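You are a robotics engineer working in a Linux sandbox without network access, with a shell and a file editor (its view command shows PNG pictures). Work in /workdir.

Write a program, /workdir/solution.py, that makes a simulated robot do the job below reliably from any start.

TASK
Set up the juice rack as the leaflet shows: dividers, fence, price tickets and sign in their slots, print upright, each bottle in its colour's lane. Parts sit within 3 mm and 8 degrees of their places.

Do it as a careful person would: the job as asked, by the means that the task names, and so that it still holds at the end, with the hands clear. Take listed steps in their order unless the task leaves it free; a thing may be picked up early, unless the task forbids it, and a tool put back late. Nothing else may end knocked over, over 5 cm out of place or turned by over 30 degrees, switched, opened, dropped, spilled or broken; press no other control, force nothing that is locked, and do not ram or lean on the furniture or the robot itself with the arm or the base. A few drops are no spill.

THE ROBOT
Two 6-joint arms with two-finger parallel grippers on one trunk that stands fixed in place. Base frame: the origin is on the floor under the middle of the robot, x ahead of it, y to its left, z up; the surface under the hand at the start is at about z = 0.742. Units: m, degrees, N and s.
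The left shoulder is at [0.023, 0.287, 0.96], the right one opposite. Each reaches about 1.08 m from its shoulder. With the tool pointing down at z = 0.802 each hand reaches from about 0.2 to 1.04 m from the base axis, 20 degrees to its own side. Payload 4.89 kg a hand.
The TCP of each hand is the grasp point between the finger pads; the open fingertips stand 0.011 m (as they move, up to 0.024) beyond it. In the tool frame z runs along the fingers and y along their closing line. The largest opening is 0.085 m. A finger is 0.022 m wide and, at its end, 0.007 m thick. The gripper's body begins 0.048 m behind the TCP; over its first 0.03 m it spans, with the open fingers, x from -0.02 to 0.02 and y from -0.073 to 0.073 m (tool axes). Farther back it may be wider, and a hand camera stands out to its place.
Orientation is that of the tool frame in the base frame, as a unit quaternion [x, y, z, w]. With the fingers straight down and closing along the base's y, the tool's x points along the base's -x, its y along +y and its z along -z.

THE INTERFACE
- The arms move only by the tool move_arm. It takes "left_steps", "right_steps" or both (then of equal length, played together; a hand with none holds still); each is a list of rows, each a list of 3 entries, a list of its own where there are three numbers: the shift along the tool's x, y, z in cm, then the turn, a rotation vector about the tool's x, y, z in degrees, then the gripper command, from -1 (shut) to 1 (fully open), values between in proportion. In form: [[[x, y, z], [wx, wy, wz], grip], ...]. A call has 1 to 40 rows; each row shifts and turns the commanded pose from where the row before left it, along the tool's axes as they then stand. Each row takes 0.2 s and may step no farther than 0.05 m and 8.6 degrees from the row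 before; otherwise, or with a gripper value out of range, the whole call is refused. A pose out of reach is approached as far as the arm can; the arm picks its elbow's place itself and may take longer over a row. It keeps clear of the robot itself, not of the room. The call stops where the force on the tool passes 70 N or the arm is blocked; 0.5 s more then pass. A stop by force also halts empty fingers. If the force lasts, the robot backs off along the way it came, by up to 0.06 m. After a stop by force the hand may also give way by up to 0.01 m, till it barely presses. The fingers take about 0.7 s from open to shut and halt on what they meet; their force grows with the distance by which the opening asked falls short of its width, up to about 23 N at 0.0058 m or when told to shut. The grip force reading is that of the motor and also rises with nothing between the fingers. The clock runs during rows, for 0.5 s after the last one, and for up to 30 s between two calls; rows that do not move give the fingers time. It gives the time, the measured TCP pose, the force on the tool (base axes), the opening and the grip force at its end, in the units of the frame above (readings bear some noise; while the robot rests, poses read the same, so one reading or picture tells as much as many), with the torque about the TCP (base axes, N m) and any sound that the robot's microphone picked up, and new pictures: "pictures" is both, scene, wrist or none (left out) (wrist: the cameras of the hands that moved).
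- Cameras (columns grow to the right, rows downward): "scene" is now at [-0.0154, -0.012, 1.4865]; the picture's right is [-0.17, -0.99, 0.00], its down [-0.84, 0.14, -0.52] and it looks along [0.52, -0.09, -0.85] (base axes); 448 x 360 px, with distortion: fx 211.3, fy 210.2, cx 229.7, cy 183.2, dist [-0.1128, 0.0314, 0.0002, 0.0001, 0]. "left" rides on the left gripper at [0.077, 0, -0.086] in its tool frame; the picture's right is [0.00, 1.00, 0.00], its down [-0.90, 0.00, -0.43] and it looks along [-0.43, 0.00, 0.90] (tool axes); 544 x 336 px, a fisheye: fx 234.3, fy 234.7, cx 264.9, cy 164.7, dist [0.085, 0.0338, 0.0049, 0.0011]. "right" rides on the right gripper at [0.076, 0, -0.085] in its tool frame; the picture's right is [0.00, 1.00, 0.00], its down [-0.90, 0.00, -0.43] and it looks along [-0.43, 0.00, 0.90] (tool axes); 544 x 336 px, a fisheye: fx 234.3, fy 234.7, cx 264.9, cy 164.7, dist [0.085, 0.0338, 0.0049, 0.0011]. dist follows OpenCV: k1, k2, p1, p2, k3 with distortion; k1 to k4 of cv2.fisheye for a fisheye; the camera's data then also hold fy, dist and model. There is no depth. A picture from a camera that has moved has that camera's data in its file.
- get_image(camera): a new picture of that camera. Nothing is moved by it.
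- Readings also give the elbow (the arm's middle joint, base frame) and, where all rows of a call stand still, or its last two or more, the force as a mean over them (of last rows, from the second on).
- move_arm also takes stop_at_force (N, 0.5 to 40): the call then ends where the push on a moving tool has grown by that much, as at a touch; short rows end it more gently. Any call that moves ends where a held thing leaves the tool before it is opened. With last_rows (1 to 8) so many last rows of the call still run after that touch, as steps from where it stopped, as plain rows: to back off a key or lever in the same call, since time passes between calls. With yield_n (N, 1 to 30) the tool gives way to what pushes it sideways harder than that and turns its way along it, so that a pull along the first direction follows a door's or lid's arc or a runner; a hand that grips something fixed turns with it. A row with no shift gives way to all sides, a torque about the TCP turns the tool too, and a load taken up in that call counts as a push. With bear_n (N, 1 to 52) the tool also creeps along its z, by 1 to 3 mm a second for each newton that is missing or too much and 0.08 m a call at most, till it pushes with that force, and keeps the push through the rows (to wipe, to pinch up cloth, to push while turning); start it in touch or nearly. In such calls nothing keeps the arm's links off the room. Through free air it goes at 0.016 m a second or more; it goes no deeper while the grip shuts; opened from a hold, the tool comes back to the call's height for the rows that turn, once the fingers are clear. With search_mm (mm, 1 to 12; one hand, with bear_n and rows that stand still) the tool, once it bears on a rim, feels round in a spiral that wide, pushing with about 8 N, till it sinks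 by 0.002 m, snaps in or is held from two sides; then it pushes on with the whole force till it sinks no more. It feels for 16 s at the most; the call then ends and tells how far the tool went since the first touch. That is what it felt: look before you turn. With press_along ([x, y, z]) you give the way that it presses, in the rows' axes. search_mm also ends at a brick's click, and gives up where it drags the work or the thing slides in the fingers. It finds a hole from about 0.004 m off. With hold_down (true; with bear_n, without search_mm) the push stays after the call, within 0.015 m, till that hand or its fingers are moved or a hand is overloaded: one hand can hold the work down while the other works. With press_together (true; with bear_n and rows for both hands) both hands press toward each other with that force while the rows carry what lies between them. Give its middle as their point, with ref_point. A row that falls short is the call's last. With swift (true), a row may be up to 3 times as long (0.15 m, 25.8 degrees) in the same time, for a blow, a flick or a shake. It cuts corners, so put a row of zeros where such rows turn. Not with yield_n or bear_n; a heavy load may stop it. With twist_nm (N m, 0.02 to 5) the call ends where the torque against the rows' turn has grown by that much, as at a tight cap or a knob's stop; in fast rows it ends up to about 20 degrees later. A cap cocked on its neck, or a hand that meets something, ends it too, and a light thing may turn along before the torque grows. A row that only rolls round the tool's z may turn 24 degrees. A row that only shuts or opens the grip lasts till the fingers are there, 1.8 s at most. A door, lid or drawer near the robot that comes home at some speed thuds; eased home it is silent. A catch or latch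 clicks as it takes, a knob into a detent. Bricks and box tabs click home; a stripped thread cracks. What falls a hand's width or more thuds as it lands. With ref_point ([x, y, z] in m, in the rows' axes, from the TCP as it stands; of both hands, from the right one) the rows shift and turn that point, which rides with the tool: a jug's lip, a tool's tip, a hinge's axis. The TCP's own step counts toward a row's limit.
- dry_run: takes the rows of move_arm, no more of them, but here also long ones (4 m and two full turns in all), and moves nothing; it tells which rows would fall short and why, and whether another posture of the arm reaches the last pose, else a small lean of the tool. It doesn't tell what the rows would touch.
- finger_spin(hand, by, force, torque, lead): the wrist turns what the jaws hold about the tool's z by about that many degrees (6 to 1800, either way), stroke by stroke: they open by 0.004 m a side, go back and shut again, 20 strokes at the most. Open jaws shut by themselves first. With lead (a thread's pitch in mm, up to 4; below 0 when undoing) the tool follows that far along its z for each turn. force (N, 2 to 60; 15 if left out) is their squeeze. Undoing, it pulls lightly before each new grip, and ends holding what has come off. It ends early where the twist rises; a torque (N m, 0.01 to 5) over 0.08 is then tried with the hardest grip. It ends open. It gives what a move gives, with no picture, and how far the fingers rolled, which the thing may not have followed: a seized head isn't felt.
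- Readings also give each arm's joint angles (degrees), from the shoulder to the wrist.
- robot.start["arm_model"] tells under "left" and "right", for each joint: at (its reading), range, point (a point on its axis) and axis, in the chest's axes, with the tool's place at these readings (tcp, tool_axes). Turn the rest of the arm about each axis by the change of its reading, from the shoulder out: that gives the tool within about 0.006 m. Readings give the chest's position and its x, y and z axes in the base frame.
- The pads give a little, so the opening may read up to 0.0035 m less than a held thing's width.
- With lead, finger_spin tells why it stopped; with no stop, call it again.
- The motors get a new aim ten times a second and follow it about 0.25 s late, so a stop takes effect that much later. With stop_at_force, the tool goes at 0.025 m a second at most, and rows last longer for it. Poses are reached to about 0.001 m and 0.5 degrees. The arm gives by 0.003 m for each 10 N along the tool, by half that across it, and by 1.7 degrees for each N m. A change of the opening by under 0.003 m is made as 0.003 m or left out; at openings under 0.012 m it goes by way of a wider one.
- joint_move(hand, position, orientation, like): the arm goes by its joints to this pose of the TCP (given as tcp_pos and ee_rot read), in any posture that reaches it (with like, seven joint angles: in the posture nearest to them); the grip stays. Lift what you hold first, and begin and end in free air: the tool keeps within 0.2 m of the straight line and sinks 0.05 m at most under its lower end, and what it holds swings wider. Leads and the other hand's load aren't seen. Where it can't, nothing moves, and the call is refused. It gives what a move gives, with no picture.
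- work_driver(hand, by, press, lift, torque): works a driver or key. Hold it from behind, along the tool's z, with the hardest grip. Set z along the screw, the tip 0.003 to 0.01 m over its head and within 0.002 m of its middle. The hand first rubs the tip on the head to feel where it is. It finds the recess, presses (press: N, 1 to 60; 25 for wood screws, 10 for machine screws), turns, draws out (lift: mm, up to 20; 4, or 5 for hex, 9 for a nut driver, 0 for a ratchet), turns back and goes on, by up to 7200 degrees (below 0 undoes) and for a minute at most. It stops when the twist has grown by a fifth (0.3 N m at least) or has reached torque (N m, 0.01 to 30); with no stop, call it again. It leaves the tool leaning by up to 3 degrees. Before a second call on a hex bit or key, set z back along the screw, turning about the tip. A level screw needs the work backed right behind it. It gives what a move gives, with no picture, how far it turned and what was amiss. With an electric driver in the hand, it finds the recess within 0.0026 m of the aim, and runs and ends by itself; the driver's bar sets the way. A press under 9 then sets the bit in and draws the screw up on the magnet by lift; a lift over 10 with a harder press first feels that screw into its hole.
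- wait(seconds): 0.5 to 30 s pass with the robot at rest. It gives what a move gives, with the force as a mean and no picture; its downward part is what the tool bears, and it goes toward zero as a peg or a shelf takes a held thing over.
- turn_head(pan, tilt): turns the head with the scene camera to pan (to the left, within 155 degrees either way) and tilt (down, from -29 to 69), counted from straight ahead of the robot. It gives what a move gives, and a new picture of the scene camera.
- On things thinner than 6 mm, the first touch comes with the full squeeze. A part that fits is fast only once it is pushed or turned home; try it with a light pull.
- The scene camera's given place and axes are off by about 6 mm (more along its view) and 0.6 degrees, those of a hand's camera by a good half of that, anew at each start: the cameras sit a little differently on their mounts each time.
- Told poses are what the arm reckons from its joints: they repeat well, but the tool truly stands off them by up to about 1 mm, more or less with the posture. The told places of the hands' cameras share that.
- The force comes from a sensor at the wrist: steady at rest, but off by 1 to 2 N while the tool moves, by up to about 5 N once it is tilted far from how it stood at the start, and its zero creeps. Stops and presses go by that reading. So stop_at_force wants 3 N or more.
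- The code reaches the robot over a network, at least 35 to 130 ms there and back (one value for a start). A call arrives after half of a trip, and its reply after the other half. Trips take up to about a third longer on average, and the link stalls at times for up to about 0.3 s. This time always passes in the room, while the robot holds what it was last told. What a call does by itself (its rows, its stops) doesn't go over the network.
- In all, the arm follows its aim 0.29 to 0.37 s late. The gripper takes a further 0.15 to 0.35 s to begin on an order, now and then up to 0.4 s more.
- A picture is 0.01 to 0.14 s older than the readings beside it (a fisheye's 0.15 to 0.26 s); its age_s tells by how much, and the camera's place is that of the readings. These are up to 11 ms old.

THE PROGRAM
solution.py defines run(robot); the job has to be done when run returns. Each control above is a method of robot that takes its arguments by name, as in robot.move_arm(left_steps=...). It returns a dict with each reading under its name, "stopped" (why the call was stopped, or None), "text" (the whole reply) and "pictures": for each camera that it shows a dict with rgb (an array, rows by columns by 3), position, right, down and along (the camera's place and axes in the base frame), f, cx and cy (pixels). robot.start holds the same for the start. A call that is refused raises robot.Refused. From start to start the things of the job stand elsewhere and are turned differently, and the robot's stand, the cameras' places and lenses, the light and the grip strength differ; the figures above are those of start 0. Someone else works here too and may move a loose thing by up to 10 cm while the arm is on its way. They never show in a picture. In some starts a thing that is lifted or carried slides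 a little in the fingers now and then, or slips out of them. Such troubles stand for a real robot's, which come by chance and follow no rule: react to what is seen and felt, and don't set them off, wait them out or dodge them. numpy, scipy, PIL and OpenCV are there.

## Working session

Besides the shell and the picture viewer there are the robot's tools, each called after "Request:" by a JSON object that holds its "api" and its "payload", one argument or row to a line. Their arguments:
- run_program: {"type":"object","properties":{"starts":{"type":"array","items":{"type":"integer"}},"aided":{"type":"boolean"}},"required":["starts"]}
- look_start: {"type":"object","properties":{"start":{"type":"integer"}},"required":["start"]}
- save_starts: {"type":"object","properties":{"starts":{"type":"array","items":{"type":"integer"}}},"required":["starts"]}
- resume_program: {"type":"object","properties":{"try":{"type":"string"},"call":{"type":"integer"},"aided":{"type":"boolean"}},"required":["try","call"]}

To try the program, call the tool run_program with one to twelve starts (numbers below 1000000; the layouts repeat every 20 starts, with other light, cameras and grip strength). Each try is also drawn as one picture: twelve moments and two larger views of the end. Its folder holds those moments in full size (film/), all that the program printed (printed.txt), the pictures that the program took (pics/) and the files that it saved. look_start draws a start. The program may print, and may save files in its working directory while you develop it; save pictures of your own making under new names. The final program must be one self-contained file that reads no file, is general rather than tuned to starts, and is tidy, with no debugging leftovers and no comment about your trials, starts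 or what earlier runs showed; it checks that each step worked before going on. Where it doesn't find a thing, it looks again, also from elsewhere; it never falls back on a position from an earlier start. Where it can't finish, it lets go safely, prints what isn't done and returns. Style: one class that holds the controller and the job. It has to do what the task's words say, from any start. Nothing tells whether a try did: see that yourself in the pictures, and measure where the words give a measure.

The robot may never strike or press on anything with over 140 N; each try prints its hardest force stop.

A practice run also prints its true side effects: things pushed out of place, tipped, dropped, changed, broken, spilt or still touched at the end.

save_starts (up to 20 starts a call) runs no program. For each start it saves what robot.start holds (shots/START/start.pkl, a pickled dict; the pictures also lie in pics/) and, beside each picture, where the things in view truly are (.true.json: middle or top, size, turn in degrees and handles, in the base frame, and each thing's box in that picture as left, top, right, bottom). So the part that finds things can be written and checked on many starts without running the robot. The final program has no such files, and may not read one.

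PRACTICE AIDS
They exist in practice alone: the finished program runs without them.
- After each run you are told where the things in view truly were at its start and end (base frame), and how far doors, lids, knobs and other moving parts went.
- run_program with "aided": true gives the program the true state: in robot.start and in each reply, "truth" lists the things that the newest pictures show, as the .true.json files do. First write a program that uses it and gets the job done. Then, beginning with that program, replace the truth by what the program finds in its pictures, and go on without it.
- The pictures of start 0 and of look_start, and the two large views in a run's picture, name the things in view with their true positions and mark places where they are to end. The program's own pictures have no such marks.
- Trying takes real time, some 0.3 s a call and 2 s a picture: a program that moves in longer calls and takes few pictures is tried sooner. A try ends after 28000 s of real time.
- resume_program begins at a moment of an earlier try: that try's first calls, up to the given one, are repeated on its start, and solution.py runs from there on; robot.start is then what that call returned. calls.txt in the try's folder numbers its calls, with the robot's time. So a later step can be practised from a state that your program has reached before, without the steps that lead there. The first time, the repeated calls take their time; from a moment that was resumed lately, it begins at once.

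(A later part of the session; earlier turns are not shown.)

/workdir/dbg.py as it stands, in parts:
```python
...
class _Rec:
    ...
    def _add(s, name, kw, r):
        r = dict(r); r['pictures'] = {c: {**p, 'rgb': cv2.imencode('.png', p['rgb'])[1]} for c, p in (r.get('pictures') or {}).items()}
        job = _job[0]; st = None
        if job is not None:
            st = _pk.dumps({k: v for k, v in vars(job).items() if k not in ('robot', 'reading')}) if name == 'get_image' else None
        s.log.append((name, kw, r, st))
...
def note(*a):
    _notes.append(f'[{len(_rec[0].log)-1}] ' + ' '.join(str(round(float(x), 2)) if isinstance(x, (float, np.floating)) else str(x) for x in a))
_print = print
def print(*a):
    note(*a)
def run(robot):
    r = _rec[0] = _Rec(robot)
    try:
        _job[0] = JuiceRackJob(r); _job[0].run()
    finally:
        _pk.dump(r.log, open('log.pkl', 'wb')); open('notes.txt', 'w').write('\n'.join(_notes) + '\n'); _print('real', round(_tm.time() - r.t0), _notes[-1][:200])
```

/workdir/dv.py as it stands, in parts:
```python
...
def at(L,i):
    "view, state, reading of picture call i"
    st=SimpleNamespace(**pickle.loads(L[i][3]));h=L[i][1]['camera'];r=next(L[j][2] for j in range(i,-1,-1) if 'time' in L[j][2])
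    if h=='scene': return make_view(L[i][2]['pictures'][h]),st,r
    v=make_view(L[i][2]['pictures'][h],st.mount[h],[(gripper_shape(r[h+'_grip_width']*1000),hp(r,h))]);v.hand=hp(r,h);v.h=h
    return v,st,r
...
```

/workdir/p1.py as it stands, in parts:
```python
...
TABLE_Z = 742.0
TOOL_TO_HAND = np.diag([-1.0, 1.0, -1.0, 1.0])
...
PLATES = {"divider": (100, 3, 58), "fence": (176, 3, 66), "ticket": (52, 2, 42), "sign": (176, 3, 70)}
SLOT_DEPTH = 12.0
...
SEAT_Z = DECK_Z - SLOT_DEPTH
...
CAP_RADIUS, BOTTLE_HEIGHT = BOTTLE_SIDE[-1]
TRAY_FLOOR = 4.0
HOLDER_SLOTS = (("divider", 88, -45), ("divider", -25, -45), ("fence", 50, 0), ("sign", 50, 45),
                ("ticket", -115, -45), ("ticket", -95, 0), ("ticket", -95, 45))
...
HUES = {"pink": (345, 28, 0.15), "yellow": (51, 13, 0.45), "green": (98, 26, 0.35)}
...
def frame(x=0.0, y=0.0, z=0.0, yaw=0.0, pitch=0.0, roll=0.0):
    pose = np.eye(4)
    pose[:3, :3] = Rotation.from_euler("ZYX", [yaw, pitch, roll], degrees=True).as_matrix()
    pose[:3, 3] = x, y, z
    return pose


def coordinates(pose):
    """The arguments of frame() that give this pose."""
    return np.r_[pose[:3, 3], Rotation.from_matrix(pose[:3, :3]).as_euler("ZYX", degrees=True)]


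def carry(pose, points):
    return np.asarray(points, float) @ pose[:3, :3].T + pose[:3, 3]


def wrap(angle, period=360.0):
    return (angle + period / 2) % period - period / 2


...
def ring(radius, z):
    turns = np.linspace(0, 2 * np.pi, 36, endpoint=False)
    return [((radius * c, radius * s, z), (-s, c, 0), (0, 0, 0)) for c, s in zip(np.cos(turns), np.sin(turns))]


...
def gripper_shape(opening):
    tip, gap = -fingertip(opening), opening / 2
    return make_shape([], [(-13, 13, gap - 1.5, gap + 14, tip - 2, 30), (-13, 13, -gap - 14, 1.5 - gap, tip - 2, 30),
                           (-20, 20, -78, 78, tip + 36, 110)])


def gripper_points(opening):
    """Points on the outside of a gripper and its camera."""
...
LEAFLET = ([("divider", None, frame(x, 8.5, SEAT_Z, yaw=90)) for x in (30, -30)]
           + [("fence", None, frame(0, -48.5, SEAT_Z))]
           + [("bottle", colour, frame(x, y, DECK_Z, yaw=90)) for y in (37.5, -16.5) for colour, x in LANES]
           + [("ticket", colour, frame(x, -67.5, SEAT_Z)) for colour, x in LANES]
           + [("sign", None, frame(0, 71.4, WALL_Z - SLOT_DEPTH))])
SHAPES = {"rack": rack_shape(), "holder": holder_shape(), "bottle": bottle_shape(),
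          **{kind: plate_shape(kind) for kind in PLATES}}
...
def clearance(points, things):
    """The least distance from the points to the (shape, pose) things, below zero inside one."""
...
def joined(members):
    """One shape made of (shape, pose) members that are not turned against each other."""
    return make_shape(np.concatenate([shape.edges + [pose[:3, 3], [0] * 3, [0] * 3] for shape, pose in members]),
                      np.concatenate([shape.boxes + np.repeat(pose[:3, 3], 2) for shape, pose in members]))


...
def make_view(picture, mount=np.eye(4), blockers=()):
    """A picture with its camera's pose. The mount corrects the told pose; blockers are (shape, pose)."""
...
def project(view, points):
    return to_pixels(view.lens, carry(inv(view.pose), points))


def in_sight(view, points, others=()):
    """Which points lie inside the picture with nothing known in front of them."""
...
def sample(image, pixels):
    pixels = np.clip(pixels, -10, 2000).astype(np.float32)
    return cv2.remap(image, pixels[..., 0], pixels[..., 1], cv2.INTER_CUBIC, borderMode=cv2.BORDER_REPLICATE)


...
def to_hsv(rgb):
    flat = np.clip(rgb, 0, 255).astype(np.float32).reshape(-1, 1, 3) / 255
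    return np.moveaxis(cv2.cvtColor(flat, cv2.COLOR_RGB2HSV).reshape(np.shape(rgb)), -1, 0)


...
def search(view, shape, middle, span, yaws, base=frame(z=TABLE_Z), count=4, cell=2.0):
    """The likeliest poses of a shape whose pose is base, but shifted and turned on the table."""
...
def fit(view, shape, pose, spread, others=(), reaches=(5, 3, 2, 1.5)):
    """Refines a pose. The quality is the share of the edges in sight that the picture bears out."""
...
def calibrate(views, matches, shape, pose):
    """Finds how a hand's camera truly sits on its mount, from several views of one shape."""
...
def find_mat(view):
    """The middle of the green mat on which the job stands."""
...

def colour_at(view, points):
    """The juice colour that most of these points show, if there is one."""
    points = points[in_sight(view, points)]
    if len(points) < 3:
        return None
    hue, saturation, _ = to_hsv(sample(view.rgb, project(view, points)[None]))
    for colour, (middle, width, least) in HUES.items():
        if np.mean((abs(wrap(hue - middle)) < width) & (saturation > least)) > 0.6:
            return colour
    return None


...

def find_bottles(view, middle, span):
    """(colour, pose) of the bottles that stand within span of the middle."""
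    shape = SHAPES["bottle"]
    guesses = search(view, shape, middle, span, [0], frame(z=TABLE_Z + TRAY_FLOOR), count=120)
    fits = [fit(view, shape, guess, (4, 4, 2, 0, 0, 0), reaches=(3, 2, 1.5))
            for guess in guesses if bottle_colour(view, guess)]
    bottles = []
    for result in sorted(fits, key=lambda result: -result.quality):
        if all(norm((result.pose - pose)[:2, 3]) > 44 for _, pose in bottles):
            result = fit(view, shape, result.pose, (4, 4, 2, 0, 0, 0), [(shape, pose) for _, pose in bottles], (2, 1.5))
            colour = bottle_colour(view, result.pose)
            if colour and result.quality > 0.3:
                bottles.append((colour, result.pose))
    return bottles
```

View /workdir/tmp/a.png

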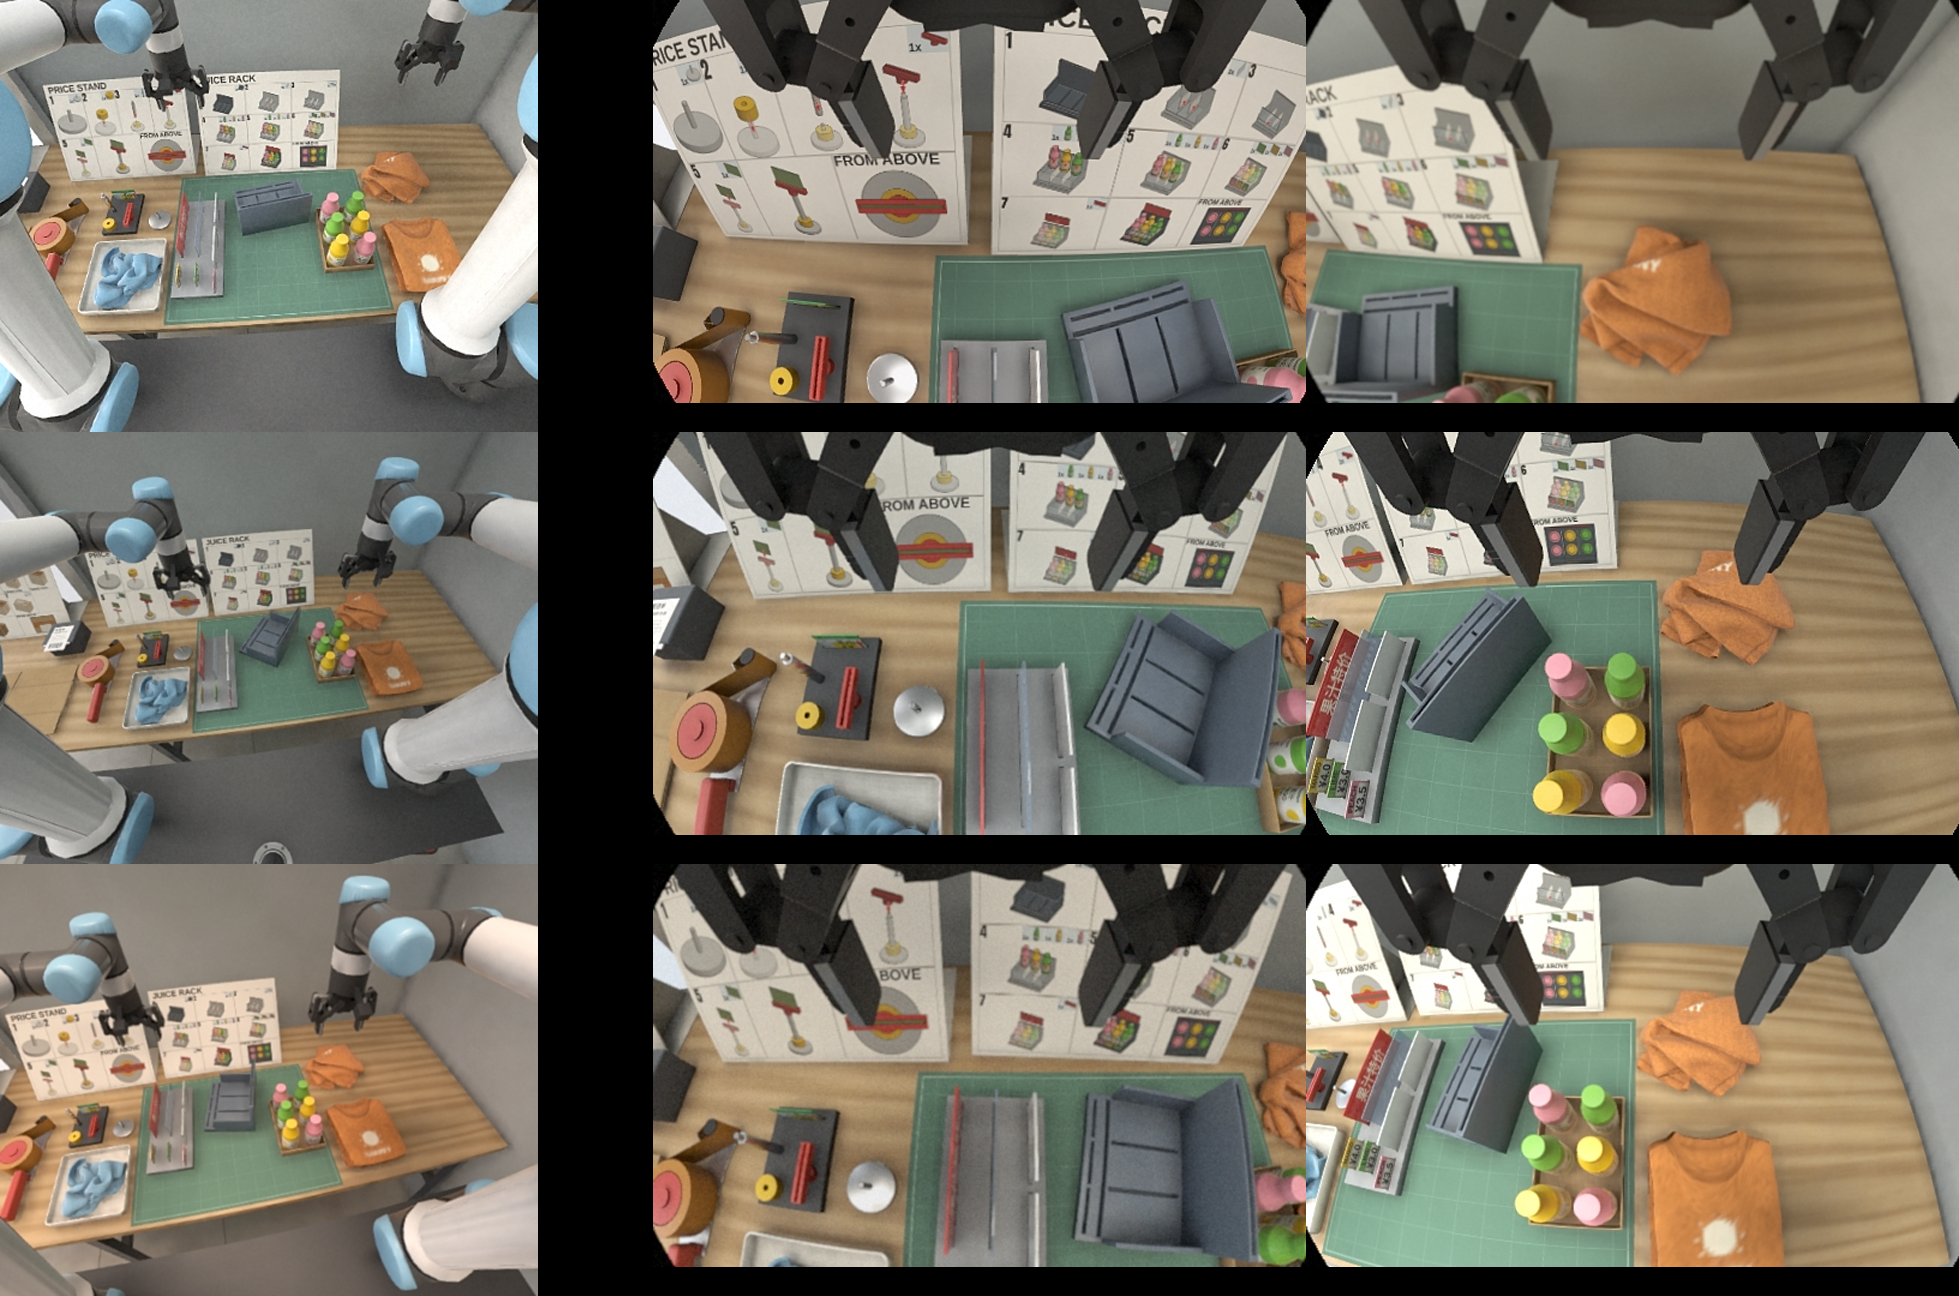

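```bash
cd /workdir; cp p2.py tmp/p2_old.py; python - <<'E'
import re
s=open('p1.py').read()
a=s.index('def colour_at(');b=s.index('def find_bottles(')
s=s[:a]+'''def colour_at(view, points, share, others=()):
    """The juice colour that more than this share of the points show, if there is one."""
    points = points[in_sight(view, points, others)]
    if len(points) < 3:
        return None
    hue, saturation, _ = to_hsv(sample(view.rgb, project(view, points)[None]))
    shares = {colour: np.mean((abs(wrap(hue - middle)) < width) & (saturation > least))
              for colour, (middle, width, least) in HUES.items()}
    colour = max(shares, key=shares.get)
    return colour if shares[colour] > share else None


def bottle_colour(view, pose):
    return colour_at(view, carry(pose, [edge[0] for z in (85, 100, BOTTLE_HEIGHT) for edge in ring(10, z)[::4]]), 0.6)


def ticket_colour(view, pose):
    _, thickness, height = PLATES["ticket"]
    band = [(0, height)] + [(side * thickness / 2, height - down) for side in (-1, 1) for down in (0.5, 2, 4)]
    points = [(x, y, z) for x in range(-22, 23, 4) for y, z in band]
    return colour_at(view, carry(pose, points), 0.4, [(SHAPES["ticket"], pose)])


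def find(view, shape, middle, span, others=(), yaws=range(0, 360, 2)):
    """The best fit of a shape that stands anywhere within span of the middle."""
    guesses = search(view, shape, middle, span, yaws) or [frame(*middle[:2], TABLE_Z)]
    fits = [fit(view, shape, guess @ frame(yaw=yaw), (8, 8, 5, 3, 0, 0), others)
            for guess in guesses for yaw in (0, 180)]
    return max(fits, key=lambda result: result.quality)


'''+s[b:]
open('p1.py','w').write(s)
E
cat > p2.py <<'E'


# ---------------------------------------------------------------- the job

CLEAR_Z = TABLE_Z + 150
GOOD = 0.35
TICKET_LEAN = 16.0


def on_table(pose, z=TABLE_Z):
    x, y, _, yaw, _, _ = coordinates(pose)
    return frame(x, y, z, yaw)


def facing(pose):
    """The pose, turned half round if that brings a hand's camera to the robot's side."""
    return pose if abs(coordinates(pose)[3]) <= 90 else pose @ frame(yaw=180)


def name_of(part):
    return f"{part.colour} {part.kind}" if part.colour else part.kind


class JuiceRackJob:
    """The controller of both arms, and the job. A step that goes wrong raises RuntimeError."""

    def __init__(self, robot):
        self.robot = robot
        self.reading = robot.start
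        self.hand = "left"
        self.aim = self.hand_pose()
        self.opening = 85.0
        self.mounts = {}
        self.mat = self.rack = self.holder = self.held = None
        self.stock, self.placed = [], []

    # ------------------------------------------------------------ controller

    def hand_pose(self):
        pose = frame(*np.array(self.reading[f"{self.hand}_tcp_pos"]) * 1000)
        pose[:3, :3] = Rotation.from_quat(self.reading[f"{self.hand}_ee_rot"]).as_matrix()
        return pose @ TOOL_TO_HAND

    def width(self):
        return self.reading[f"{self.hand}_grip_width"] * 1000

    def feel(self, *goals, force=None, opening=None, pace=40.0, rest=0):
        """Moves through the goals, pace mm a row. Tells whether a push of this force ended the move."""
        if opening is not None:
            self.opening = opening
        path = [self.aim]
        for goal in goals:
            start = coordinates(path[-1])
            way = coordinates(goal) - start
            count = int(np.ceil(max(norm(way[:3]) / pace, abs(way[3:]).sum() / 8.0) - 1e-6))
            path += [frame(*start + way * (i + 1) / count) for i in range(count)]
        path += path[-1:] * max(rest, len(path) == 1)
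        steps = [TOOL_TO_HAND @ inv(a) @ b @ TOOL_TO_HAND for a, b in zip(path, path[1:])]
        rows = [[(step[:3, 3] / 10).tolist(), Rotation.from_matrix(step[:3, :3]).as_rotvec(degrees=True).tolist(),
                 self.opening / 42.5 - 1] for step in steps]
        options = {"stop_at_force": force} if force else {}
        for first in range(0, len(rows), 40):
            self.reading = self.robot.move_arm(**{f"{self.hand}_steps": rows[first:first + 40]}, **options)
            if self.reading["stopped"]:
                break
        stopped = self.reading["stopped"]
        error = coordinates(inv(path[-1]) @ self.hand_pose())
        short = abs(error).max() > 4
        self.aim = path[-1] @ frame(*error * (1 if stopped or short else 0.25))
        if self.held and self.width() < 0.3 * GRIP_WIDTHS[self.held.kind]:
            lost, self.held = self.held, None
            raise RuntimeError(f"the {name_of(lost)} left the fingers")
        if stopped and not force or short and not stopped:
            raise RuntimeError(stopped or "the arm fell short")
        return bool(stopped)

    def move(self, *goals, **options):
        if self.feel(*goals, **options):
            raise RuntimeError("the hand met something on its way")

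    def creep(self, goal, **options):
        """A slow move among things, which ends at a light touch."""
        self.move(goal, **{"force": 6, "pace": 5, **options})

    def raised(self, pose):
        """The pose, lifted till the hand and what it holds are clear above the job."""
        low = min(-24, self.held.in_hand[2, 3] if self.held else 0)
        top = CLEAR_Z + (PLATES["sign"][2] if any(step.kind == "sign" for step in self.placed) else 0)
        return frame(z=max(0, top - low - pose[2, 3])) @ pose

    def travel(self, goal, **options):
        """Draws the hand back along its fingers till it is clear, and takes it over the goal."""
        rise = self.raised(self.aim)[2, 3] - self.aim[2, 3]
        clear = self.aim @ frame(z=rise / self.aim[2, 2])
        if rise > 1 and "opening" in options:
            self.move(clear, pace=20)
        self.move(clear, self.raised(goal), pace=25 if self.held else 40, **options)

    def park(self):
        self.travel(frame(*self.mat + (20, 330 if self.hand == "left" else -400, 290)), opening=85)

    def use(self, hand):
        """Parks the hand at work if the other one is to take over."""
        if hand != self.hand:
            self.park()
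            self.hand = hand
            self.aim = self.hand_pose()

    # ------------------------------------------------------------ looking

    def look(self):
        picture = self.robot.get_image(camera=self.hand)["pictures"][self.hand]
        return make_view(picture, self.mounts.get(self.hand, np.eye(4)), [(gripper_shape(self.width()), self.hand_pose())])

    def look_at(self, target, yaw, pitch, distance, aside=0.0):
        goal = frame(*target, yaw=yaw, pitch=pitch) @ frame(77 - 0.3 * distance, aside, 0.95 * distance - 86)
        self.travel(goal, rest=3, **({} if self.held else {"opening": 85}))
        return self.look()

    def things(self, but=None):
        """(shape, pose) of all that is known on the table and in the hand."""
        found = [(SHAPES["rack"], self.rack), (SHAPES["holder"], self.holder)]
        found += [(SHAPES[part.kind], part.pose) for part in self.stock if part is not but]
        found += [(SHAPES[step.kind], self.rack @ step.place) for step in self.placed if step is not but]
        if self.held and self.held is not but:
            found.append((SHAPES[self.held.kind], self.hand_pose() @ self.held.in_hand))
        return [(shape, pose) for shape, pose in found if pose is not None and pose is not but]

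    def find_job(self):
        scene = make_view(self.robot.start["pictures"]["scene"])
        self.mat = find_mat(scene)
        self.rack = on_table(find(scene, SHAPES["rack"], self.mat, 250).pose)

    def calibrate_camera(self, overview):
        shape, middle, yaw = SHAPES["rack"], self.rack[:3, 3] + (0, 0, 40), coordinates(self.rack)[3]
        views = [overview] + [self.look_at(middle, *stand) for stand in ((80, 15, 250, 60), (0, -15, 280), (-80, 15, 250, -60))]
        fits = [find(view, shape, middle, 40, yaws=yaw + np.arange(-6, 7, 2)) for view in views]
        result = calibrate(views, [f.match for f in fits], shape, self.rack)
        note('calib', self.hand, [round(float(f.quality), 2) for f in fits], coordinates(result.mount), coordinates(result.pose), result.quality) #dev
        if result.quality < GOOD:
            raise RuntimeError("the views of the rack disagree")
        self.mounts[self.hand], self.rack = result.mount, result.pose

    def holder_with_stock(self):
        return joined([(SHAPES["holder"], frame())] + [(SHAPES[p.kind], p.slot) for p in self.stock if p.kind in PLATES])

    def set_holder(self, pose):
        self.holder = pose
        for part in self.stock:
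            if part.kind in PLATES:
                part.pose = pose @ part.slot

    def track_rack(self, view):
        result = fit(view, SHAPES["rack"], self.rack, (3, 3, 0.1, 1, 0, 0), self.things(self.rack), (3, 2, 1.5))
        note('   rack', result.change[:4], result.quality) #dev
        if result.quality < GOOD:
            raise RuntimeError("the rack is not where it was")
        self.rack = result.pose

    def track_holder(self, view):
        result = fit(view, self.holder_with_stock(), self.holder, (3, 3, 0.1, 1, 0, 0), [(SHAPES["rack"], self.rack)], (3, 2, 1.5))
        note('   holder', result.change[:4], result.quality) #dev
        if result.quality < 0.3:
            raise RuntimeError("the parts holder is not where it was")
        self.set_holder(result.pose)

    def survey(self):
        """Finds the rack, and the parts that the hand at work fetches."""
        left = self.hand == "left"
        middle = self.mat + (0, 150 if left else -150, 0)
        view = self.look_at(middle, *((60, 15, 360) if left else (0, 15, 400)))
        result = find(view, SHAPES["rack"], self.rack[:3, 3], 130)
        note('survey rack', coordinates(result.pose), result.quality) #dev
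        if result.quality < GOOD:
            raise RuntimeError("the rack is not in sight")
        self.rack = on_table(result.pose)
        if self.hand not in self.mounts:
            self.calibrate_camera(view)
        if self.held:
            return
        self.stock = [part for part in self.stock if (part.kind == "bottle") == left]
        if not left:
            for colour, pose in find_bottles(view, middle, 250):
                note(colour, pose[:3, 3]) #dev
                if clearance(pose[None, :3, 3], [(SHAPES["rack"], self.rack)]) > 15:
                    self.stock.append(SimpleNamespace(kind="bottle", colour=colour, pose=on_table(pose, TABLE_Z + TRAY_FLOOR)))
            return
        bottles = list(self.stock)
        plates = [SimpleNamespace(kind=kind, colour=None, slot=frame(x, y, SEAT_Z)) for kind, x, y in HOLDER_SLOTS
                  if sum(step.kind == kind for step in self.placed) < sum(k == kind for k, _, _ in HOLDER_SLOTS)]
        self.stock += plates
        result = find(view, self.holder_with_stock(), middle, 200, [(SHAPES["rack"], self.rack)])
        note('holder', coordinates(result.pose), result.quality) #dev
        self.set_holder(on_table(result.pose))
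        view = self.look_at(carry(self.holder, (0, 0, 40)), 90 + coordinates(facing(self.holder))[3], 0, 260)
        self.track_holder(view)
        for part in plates:
            part.fit = fit(view, SHAPES[part.kind], part.pose, (0.5, 0.5, 0.5, 0.3, 0, 1), self.things(part), (2, 1.5))
            if part.kind == "ticket":
                part.colour = ticket_colour(view, part.pose)
            note(name_of(part), part.fit.change, part.fit.quality) #dev
        self.stock = bottles + [part for part in plates if part.fit.quality > 0.3]

    # ------------------------------------------------------------ taking

    def close_on(self, part):
        self.move(opening=0)
        note('   width', self.width()) #dev
        if abs(self.width() - GRIP_WIDTHS[part.kind]) > 1 + 0.1 * GRIP_WIDTHS[part.kind]:
            self.move(opening=self.width() + 10)
            raise RuntimeError(f"the fingers missed the {name_of(part)}")
        part.in_hand = frame(*coordinates(facing(inv(self.hand_pose()) @ part.pose)) * [1, 0, 1, 0, 1, 0])
        self.stock = [other for other in self.stock if other is not part]
        self.held = part

    def take_plate(self, part):
        length, _, height = PLATES[part.kind]

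        def merit(grip):
            room = min(clearance(carry(facing(part.pose) @ frame(z=z) @ grip, gripper_points(14)), self.things(part)) for z in (0, 10, 20))
            return min(room, 8) - 0.03 * abs(grip[0, 3] - min(0, 62 - length / 2)) - 0.2 * grip[2, 3]

        deep = 14 if part.kind == "ticket" else 22
        grip = max((frame(x, 0, height + 24 - depth) for x in range(-35, 36, 5) for depth in (deep, 12)), key=merit)
        note(name_of(part), 'grip', grip[:3, 3]) #dev
        self.travel(facing(part.pose) @ grip, opening=14, rest=3)
        self.track_holder(self.look())
        self.creep(facing(part.pose) @ frame(z=34) @ grip, rest=3)
        self.track_holder(self.look())
        self.creep(facing(part.pose) @ grip, rest=1)
        self.close_on(part)
        self.look() #dev
        self.move(self.aim @ frame(z=20), pace=7)

    def take_bottle(self, part, step):
        yaw = coordinates(facing(self.rack @ step.place))[3]
        grip = frame(z=BOTTLE_HEIGHT + 7)
        part.pose = frame(*part.pose[:3, 3], yaw=yaw)
        self.travel(part.pose @ grip, opening=44, rest=3)
        view = self.look()
        result = fit(view, SHAPES["bottle"], part.pose, (3, 3, 0.1, 0, 0, 0), self.things(part))
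        note(name_of(part), result.change[:3], result.quality) #dev
        if result.quality < 0.3 or bottle_colour(view, result.pose) != part.colour:
            raise RuntimeError(f"the {name_of(part)} is not where it was")
        part.pose = result.pose
        self.creep(part.pose @ grip, rest=1)
        self.close_on(part)

    # ------------------------------------------------------------ putting

    def over(self, step, flip, offset):
        """The hand's pose that holds the part at this offset from its place."""
        return self.rack @ step.place @ offset @ flip @ inv(self.held.in_hand)

    def put_plate(self, step):
        flip = inv(self.rack @ step.place) @ facing(self.rack @ step.place)
        lean = TICKET_LEAN if step.kind == "ticket" else 0

        def at(depth):
            return self.over(step, flip, frame(z=SLOT_DEPTH - depth, roll=lean))

        self.travel(at(0), rest=3)
        self.track_rack(self.look())
        self.creep(at(-14), rest=3)
        self.track_rack(self.look())
        self.creep(at(-3), pace=3)
        touched = self.feel(at(3 if lean else 12), pace=1.2, rest=2, force=4)
        note('   in', touched, coordinates(inv(flip) @ inv(self.rack @ step.place) @ self.hand_pose() @ self.held.in_hand), self.reading['left_ft_force'], self.reading['left_moment']) #dev
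        depth = at(0)[2, 3] - self.hand_pose()[2, 3]
        if depth < (1 if lean else 9):
            raise RuntimeError(f"the {name_of(step)} did not go into its slot")
        self.held = None
        if lean:
            back = self.rack[:3, 1]
            self.move(opening=8)
            self.look() #dev
            self.move(frame(*back * 10.5) @ self.aim, pace=1.5, rest=1)
            self.look() #dev
            self.move(frame(*back * -1.5) @ self.aim @ frame(z=25), pace=6)
        else:
            self.move(opening=14)
            self.move(self.aim @ frame(z=30), pace=10)

    def put_bottle(self, step):
        flip = inv(self.rack @ step.place) @ facing(self.rack @ step.place)

        def at(z):
            return self.over(step, flip, frame(z=z))

        self.travel(at(0), rest=3)
        self.track_rack(self.look())
        self.creep(at(12), rest=3)
        view = self.look()
        self.track_rack(view)
        f = fit(view, SHAPES["bottle"], self.hand_pose() @ self.held.in_hand, (3, 1, 3, 0, 2, 0.5), self.things(self.held)) #dev
        note('   in hand', f.change, f.quality) #dev
        touched = self.feel(at(-0.5), pace=1.5, rest=2, force=4)
        note('   down', touched, coordinates(inv(flip) @ inv(self.rack @ step.place) @ self.hand_pose() @ self.held.in_hand), self.reading['right_ft_force']) #dev
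        self.held = None
        self.move(opening=42)
        self.move(self.aim @ frame(z=30), pace=10)

    # ------------------------------------------------------------ the steps

    def do_step(self, step):
        self.use("right" if step.kind == "bottle" else "left")
        for attempt in range(4):
            try:
                if attempt or self.hand not in self.mounts:
                    self.survey()
                if not self.held:
                    part = next((p for p in self.stock if (p.kind, p.colour) == (step.kind, step.colour)), None)
                    if part is None:
                        raise RuntimeError(f"no {name_of(step)} is in sight")
                    self.take_bottle(part, step) if step.kind == "bottle" else self.take_plate(part)
                self.put_bottle(step) if step.kind == "bottle" else self.put_plate(step)
                self.placed.append(step)
                return True
            except RuntimeError as trouble:
                print(f"{name_of(step)}: {trouble}")
        return False

    def run(self):
        self.find_job()
        for kind, colour, place in LEAFLET:
            if not self.do_step(SimpleNamespace(kind=kind, colour=colour, place=place)) and self.held:
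                break
        for aside in (-70, 70):
            yaw = coordinates(facing(self.rack))[3]
            self.look_at(carry(self.rack, (aside, -130, 60)), yaw, 15, 290)
        self.park()


def run(robot):
    JuiceRackJob(robot).run()
E
sed -i 's/^TRAY_FLOOR = 4.0/GRIP_WIDTHS = {"bottle": 2 * CAP_RADIUS, **{kind: size[1] for kind, size in PLATES.items()}}\nTRAY_FLOOR = 4.0/' p1.py
python - <<'E'
s=open('/workdir/dbg.py').read()
s=s.replace("st = _pk.dumps({k: v for k, v in vars(job).items() if k not in ('robot', 'reading')}) if name == 'get_image' else None","st = _pk.dumps({k: v for k, v in vars(job).items() if k not in ('robot', 'reading')})")
s=s.replace("def print(*a):\n    note(*a)","def print(*a):\n    note('PRINT', *a); _print(*a)")
s=s.replace("_print('real', round(_tm.time() - r.t0), _notes[-1][:200])","_print('real', round(_tm.time() - r.t0))")
open('/workdir/dbg.py','w').write(s)
s=open('/workdir/dv.py').read()
s=s.replace("st.mount[h]","st.mounts.get(h,np.eye(4))")
open('/workdir/dv.py','w').write(s)
E
cat > mk.sh <<'E'
#!/bin/bash
cd /workdir
if [ "$1" = final ]; then cat p1.py p2.py | grep -v '#dev$' > solution.py; else cat p1.py p2.py dbg.py > solution.py; fi
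python -m pyflakes solution.py 2>/dev/null; python -c "import solution"; wc -l solution.py
E
chmod +x mk.sh; ./mk.sh
```

```text
811 solution.py
```

Request:
{"api": "run_program", "payload": {
  "starts": [0,7],
  "aided": true
}}

```text
start 0: the program ran to its end; ended at 190 s after 86 calls; force stops 0; side effects: none; picture: runs/006_start0/film.png
truly, at the start (base frame, m): grey juice rack middle [0.497, -0.022, 0.804], turned -6.0 degrees; red sign middle [0.469, 0.215, 0.781], turned 0.0 degrees; clear fence middle [0.469, 0.17, 0.779], turned 0.0 degrees; white divider middle [0.507, 0.125, 0.775], turned 0.0 degrees; white divider middle [0.394, 0.125, 0.775], turned 0.0 degrees; pink price ticket middle [0.304, 0.125, 0.767], turned 0.0 degrees; yellow price ticket middle [0.324, 0.215, 0.767], turned 0.0 degrees; green price ticket middle [0.324, 0.17, 0.767], turned 0.0 degrees; pink juice bottle middle [0.458, -0.16, 0.803], turned -105.0 degrees; pink juice bottle middle [0.335, -0.23, 0.803], turned -96.0 degrees; yellow juice bottle middle [0.398, -0.228, 0.803], turned -88.0 degrees; yellow juice bottle middle [0.332, -0.164, 0.803], turned -62.0 degrees; green juice bottle middle [0.461, -0.225, 0.803], turned -71.0 degrees; green juice bottle middle [0.395, -0.162, 0.803], turned -79.0 degrees; grey parts holder middle [0.419, 0.17, 0.75], turned -90.0 degrees; silver foot middle [0.514, 0.295, 0.761], turned 90.0 degrees
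truly, at the end (base frame, m): grey juice rack middle [0.497, -0.022, 0.804], turned -6.0 degrees; red sign middle [0.469, 0.215, 0.781], turned 0.0 degrees; clear fence middle [0.469, 0.17, 0.779], turned 0.0 degrees; white divider middle [0.528, -0.016, 0.776], turned 84.0 degrees; white divider middle [0.473, -0.093, 0.759], turned -13.0 degrees; pink price ticket middle [0.304, 0.125, 0.767], turned 0.0 degrees; yellow price ticket middle [0.324, 0.215, 0.767], turned 0.0 degrees; green price ticket middle [0.324, 0.17, 0.767], turned 0.0 degrees; pink juice bottle middle [0.458, -0.16, 0.803], turned -105.0 degrees; pink juice bottle middle [0.335, -0.23, 0.803], turned -96.0 degrees; yellow juice bottle middle [0.398, -0.228, 0.803], turned -88.0 degrees; yellow juice bottle middle [0.332, -0.164, 0.803], turned -62.0 degrees; green juice bottle middle [0.461, -0.225, 0.803], turned -71.0 degrees; green juice bottle middle [0.395, -0.162, 0.803], turned -79.0 degrees; red ticket holder middle [0.522, 0.382, 0.766], turned 180.0 degrees; blue towel middle [0.335, 0.355, 0.767], its own corners [[0.417, 0.388, 0.768], [0.342, 0.334, 0.752], [0.387, 0.268, 0.756], [0.307, 0.432, 0.748]], 21% lying open
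divider: the divider did not go into its slot
divider: the divider did not go into its slot
divider: the divider did not go into its slot
divider: the divider did not go into its slot
divider: the divider did not go into its slot
divider: the divider did not go into its slot
real 312

start 7: the program ran to its end; ended at 133 s after 53 calls; force stops 0; side effects: none; picture: runs/006_start7/film.png
truly, at the start (base frame, m): grey juice rack middle [0.493, -0.001, 0.804], turned -88.0 degrees; red sign middle [0.497, 0.242, 0.781], turned -2.0 degrees; clear fence middle [0.495, 0.197, 0.779], turned -2.0 degrees; white divider middle [0.531, 0.15, 0.775], turned -2.0 degrees; white divider middle [0.418, 0.155, 0.775], turned -2.0 degrees; pink price ticket middle [0.328, 0.158, 0.767], turned -2.0 degrees; yellow price ticket middle [0.352, 0.247, 0.767], turned -2.0 degrees; green price ticket middle [0.35, 0.202, 0.767], turned -2.0 degrees; pink juice bottle middle [0.532, -0.147, 0.803], turned -107.0 degrees; pink juice bottle middle [0.406, -0.213, 0.803], turned -98.0 degrees; yellow juice bottle middle [0.469, -0.213, 0.803], turned -90.0 degrees; yellow juice bottle middle [0.406, -0.147, 0.803], turned -64.0 degrees; green juice bottle middle [0.532, -0.213, 0.803], turned -73.0 degrees; green juice bottle middle [0.469, -0.147, 0.803], turned -81.0 degrees; orange t-shirt middle [0.681, -0.38, 0.762], its own corners (two of the hem, then the upper outer ends) [[0.631, -0.403, 0.743], [0.685, -0.374, 0.742], [0.713, -0.442, 0.741], [0.637, -0.265, 0.741]], the middle of its top edge [0.726, -0.345, 0.742], 22% lying open; grey parts holder middle [0.445, 0.199, 0.75], turned -92.0 degrees
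truly, at the end (base frame, m): grey juice rack middle [0.493, -0.001, 0.804], turned -88.0 degrees; red sign middle [0.497, 0.242, 0.781], turned -2.0 degrees; clear fence middle [0.495, 0.197, 0.779], turned -2.0 degrees; white divider middle [0.361, -0.046, 0.771], turned -89.0 degrees; white divider middle [0.418, 0.155, 0.775], turned -2.0 degrees; pink price ticket middle [0.328, 0.158, 0.767], turned -2.0 degrees; yellow price ticket middle [0.352, 0.247, 0.767], turned -2.0 degrees; green price ticket middle [0.35, 0.202, 0.767], turned -2.0 degrees; pink juice bottle middle [0.532, -0.147, 0.803], turned -107.0 degrees; pink juice bottle middle [0.406, -0.213, 0.803], turned -98.0 degrees; yellow juice bottle middle [0.469, -0.213, 0.803], turned -90.0 degrees; yellow juice bottle middle [0.406, -0.147, 0.803], turned -64.0 degrees; green juice bottle middle [0.532, -0.213, 0.803], turned -73.0 degrees; green juice bottle middle [0.469, -0.147, 0.803], turned -81.0 degrees; red ticket holder middle [0.572, 0.432, 0.766], turned -180.0 degrees; silver stem middle [0.6, 0.488, 0.796], turned 90.0 degrees
divider: the divider did not go into its slot
divider: the divider did not go into its slot
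divider: the divider did not go into its slot
divider: the divider did not go into its slot
real 207
```

```bash
cd /workdir; ls runs; for d in runs/006* runs/007*; do echo $d; cat $d/notes.txt; done
```

```text
002_start1
003_start0
004_start0
005_start0
006_start0
006_start7
runs/006_start0
[2] survey rack [502.4  -20.58 740.04  -6.5    0.     0.  ] 0.82
[8] calib left [0.82, 0.85, 0.86, 0.86] [ 3.26 -2.6  -2.72 -0.02  0.2   0.08] [496.85 -21.28 742.04  -6.43   0.     0.  ] 0.78
[8] holder [418.4  170.71 741.76   0.03   0.     0.  ] 0.81
[10]    holder [-0.11  0.07 -0.08  0.02] 0.83
[10] divider [-0.01  0.02 -0.03  0.08  0.    0.11] 0.53
[10] divider [-0.14  0.12 -0.05  0.02  0.    0.17] 0.48
[10] fence [-0.03  0.04 -0.03  0.01  0.    0.06] 0.7
[10] sign [-0.09  0.1  -0.15 -0.    0.    0.05] 0.92
[10] pink ticket [ 0.06  0.02 -0.03 -0.05  0.    0.08] 0.16
[10] green ticket [ 0.03  0.01 -0.    0.01  0.   -0.06] 0.24
[10] yellow ticket [ 0.16 -0.06 -0.09 -0.    0.    0.27] 0.31
[10] divider grip [20.  0. 60.]
[12]    holder [-0.04 -0.01 -0.01 -0.1 ] 0.94
[14]    holder [ 0.33  0.01 -0.03  0.03] 0.7
[16]    width 2.7
[20]    rack [-0.21  0.03  0.06  0.01] 0.81
[22]    rack [-0.08 -0.52  0.12  0.05] 0.7
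[24] STOP stopped in row 8 (left hand): the force on the tool changed by as much as was asked; the commanded pose now li
[24]    in True [ 0.15 -0.74 10.04  0.05  0.24 -0.09] [0.6, 0.5, 1.0] [0.01, 0.07, 0.01]
[24] PRINT divider: the divider did not go into its slot
[26] survey rack [496.89 -21.32 741.64  -6.4    0.     0.  ] 0.81
[28]    rack [-0.35  0.03  0.08 -0.04] 0.84
[30]    rack [-0.   -0.01  0.11  0.12] 0.64
[32] STOP stopped in row 8 (left hand): the force on the tool changed by as much as was asked; the commanded pose now li
[32]    in True [-0.36 -0.04  9.33 -0.    0.09  0.24] [0.3, 0.7, 0.5] [-0.01, 0.01, 0.01]
[32] PRINT divider: the divider did not go into its slot
[34] survey rack [496.99 -21.11 741.73  -6.38   0.     0.  ] 0.82
[36]    rack [-0.13 -0.17  0.06 -0.06] 0.81
[38]    rack [-0.23 -0.14  0.11  0.07] 0.62
[40]    in False [ 0.54 -0.2   0.85  0.21 -0.16  0.01] [0.3, 0.3, 3.0] [0.03, 0.05, 0.0]
[42] divider grip [-5.  0. 60.]
[45]    holder [ 0.3   0.17 -0.    0.02] 0.75
[47]    holder [ 0.08  0.24  0.01 -0.01] 0.65
[49]    width 2.7
[53]    rack [ 0.29  0.11 -0.01 -0.1 ] 0.81
[55]    rack [-0.48 -0.1   0.08 -0.  ] 0.61
[57] STOP stopped in row 4 (left hand): the force on the tool changed by as much as was asked; the commanded pose now li
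[57]    in True [-0.28 -0.04 14.73  0.15  0.2  -0.18] [0.2, 0.3, 1.1] [-0.05, 0.0, 0.0]
[57] PRINT divider: the divider did not go into its slot
[59] survey rack [497.09 -21.28 741.91  -6.38   0.     0.  ] 0.72
[61]    rack [-0.36 -0.1  -0.   -0.09] 0.81
[63]    rack [-0.19  0.06  0.09  0.05] 0.59
[65] STOP stopped in row 3 (left hand): the force on the tool changed by as much as was asked; the commanded pose now li
[65]    in True [ 0.12 -0.44 15.44  0.09 -0.28  0.01] [0.3, -0.1, 1.6] [-0.02, 0.06, 0.0]
[65] PRINT divider: the divider did not go into its slot
[67] survey rack [497.14 -21.43 741.82  -6.41   0.     0.  ] 0.74
[69]    rack [-0.32 -0.02  0.01  0.02] 0.76
[71]    rack [-0.4  -0.05  0.05 -0.03] 0.58
[73] STOP stopped in row 3 (left hand): the force on the tool changed by as much as was asked; the commanded pose now li
[73]    in True [-0.06  0.1  15.01  0.09  0.3   0.22] [0.7, 0.3, 1.3] [-0.09, 0.02, -0.02]
[73] PRINT divider: the divider did not go into its slot
[75] survey rack [496.82 -21.33 741.8   -6.36   0.     0.  ] 0.71
[77]    rack [-0.09  0.05 -0.02 -0.03] 0.75
[79]    rack [ 0.   -0.07  0.07 -0.02] 0.61
[81] STOP stopped in row 3 (left hand): the force on the tool changed by as much as was asked; the commanded pose now li
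[81]    in True [-0.    0.14 15.38 -0.24 -0.45 -0.14] [0.2, 0.0, 1.0] [-0.04, 0.02, 0.02]
[81] PRINT divider: the divider did not go into its slot
[86] TEXT heard: thud
runs/006_start7
[2] survey rack [490.46   1.9  744.18 -88.36   0.     0.  ] 0.84
[8] calib left [0.84, 0.91, 0.7, 0.87] [-5.2  -2.05  1.64  0.1  -0.01 -0.06] [493.94  -1.73 742.08 -88.46   0.     0.  ] 0.77
[8] holder [445.78 197.85 741.44  -2.28   0.     0.  ] 0.77
[10]    holder [-0.21  0.47 -0.03  0.08] 0.78
[10] divider [ 0.13 -0.05  0.02  0.04  0.   -0.03] 0.56
[10] divider [ 0.06  0.02  0.02 -0.03  0.    0.05] 0.27
[10] fence [-0.06  0.07 -0.07 -0.02  0.    0.04] 0.72
[10] sign [ 0.02  0.12 -0.08  0.04  0.    0.02] 0.87
[10] pink ticket [-0.09 -0.04  0.03 -0.06  0.   -0.09] 0.16
[10] green ticket [ 0.    0.01  0.01  0.01  0.   -0.07] 0.24
[10] yellow ticket [-0.01 -0.02 -0.02 -0.03  0.    0.06] 0.28
[10] divider grip [ 0.  0. 60.]
[12]    holder [ 0.28  0.    0.01 -0.26] 0.93
[14]    holder [ 0.27  0.02 -0.04  0.21] 0.89
[16]    width 2.7
[20]    rack [-0.08 -0.    0.02  0.05] 0.78
[22]    rack [-0.05  0.09  0.15 -0.05] 0.64
[24] STOP stopped in row 6 (left hand): the force on the tool changed by as much as was asked; the commanded pose now li
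[24]    in True [ 0.59 -0.34 10.99  0.17 -0.11  0.11] [0.7, -0.6, 0.3] [0.1, 0.05, 0.01]
[24] PRINT divider: the divider did not go into its slot
[26] survey rack [494.1   -2.17 741.83 -88.47   0.     0.  ] 0.87
[28]    rack [-0.26 -0.2   0.03  0.03] 0.84
[30]    rack [-0.21  0.    0.16  0.02] 0.55
[32] STOP stopped in row 13 (left hand): the force on the tool changed by as much as was asked; the commanded pose now l
[32]    in True [ 0.07  0.02  4.25 -0.09  0.24 -0.11] [0.8, 0.0, 1.4] [0.0, 0.16, 0.02]
[32] PRINT divider: the divider did not go into its slot
[34] survey rack [493.91  -1.86 741.83 -88.48   0.     0.  ] 0.88
[36]    rack [-0.02  0.03  0.03  0.01] 0.81
[38]    rack [-0.33 -0.18  0.14 -0.  ] 0.6
[40] STOP stopped in row 12 (left hand): the force on the tool changed by as much as was asked; the commanded pose now l
[40]    in True [ 0.07  0.11  4.67 -0.15  0.    0.23] [0.8, 0.4, 0.5] [-0.06, 0.08, 0.01]
[40] PRINT divider: the divider did not go into its slot
[42] survey rack [494.    -1.77 741.85 -88.52   0.     0.  ] 0.87
[44]    rack [-0.11 -0.17  0.03  0.04] 0.76
[46]    rack [-0.11 -0.01  0.15  0.05] 0.56
[48] STOP stopped in row 14 (left hand): the force on the tool changed by as much as was asked; the commanded pose now l
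[48]    in True [ 0.07  0.07  4.76  0.16  0.12 -0.23] [1.1, 0.2, 0.4] [-0.02, 0.11, 0.01]
[48] PRINT divider: the divider did not go into its slot
[53] TEXT heard: thud
runs/007*cat: 'runs/007*/notes.txt': No such file or directory
```

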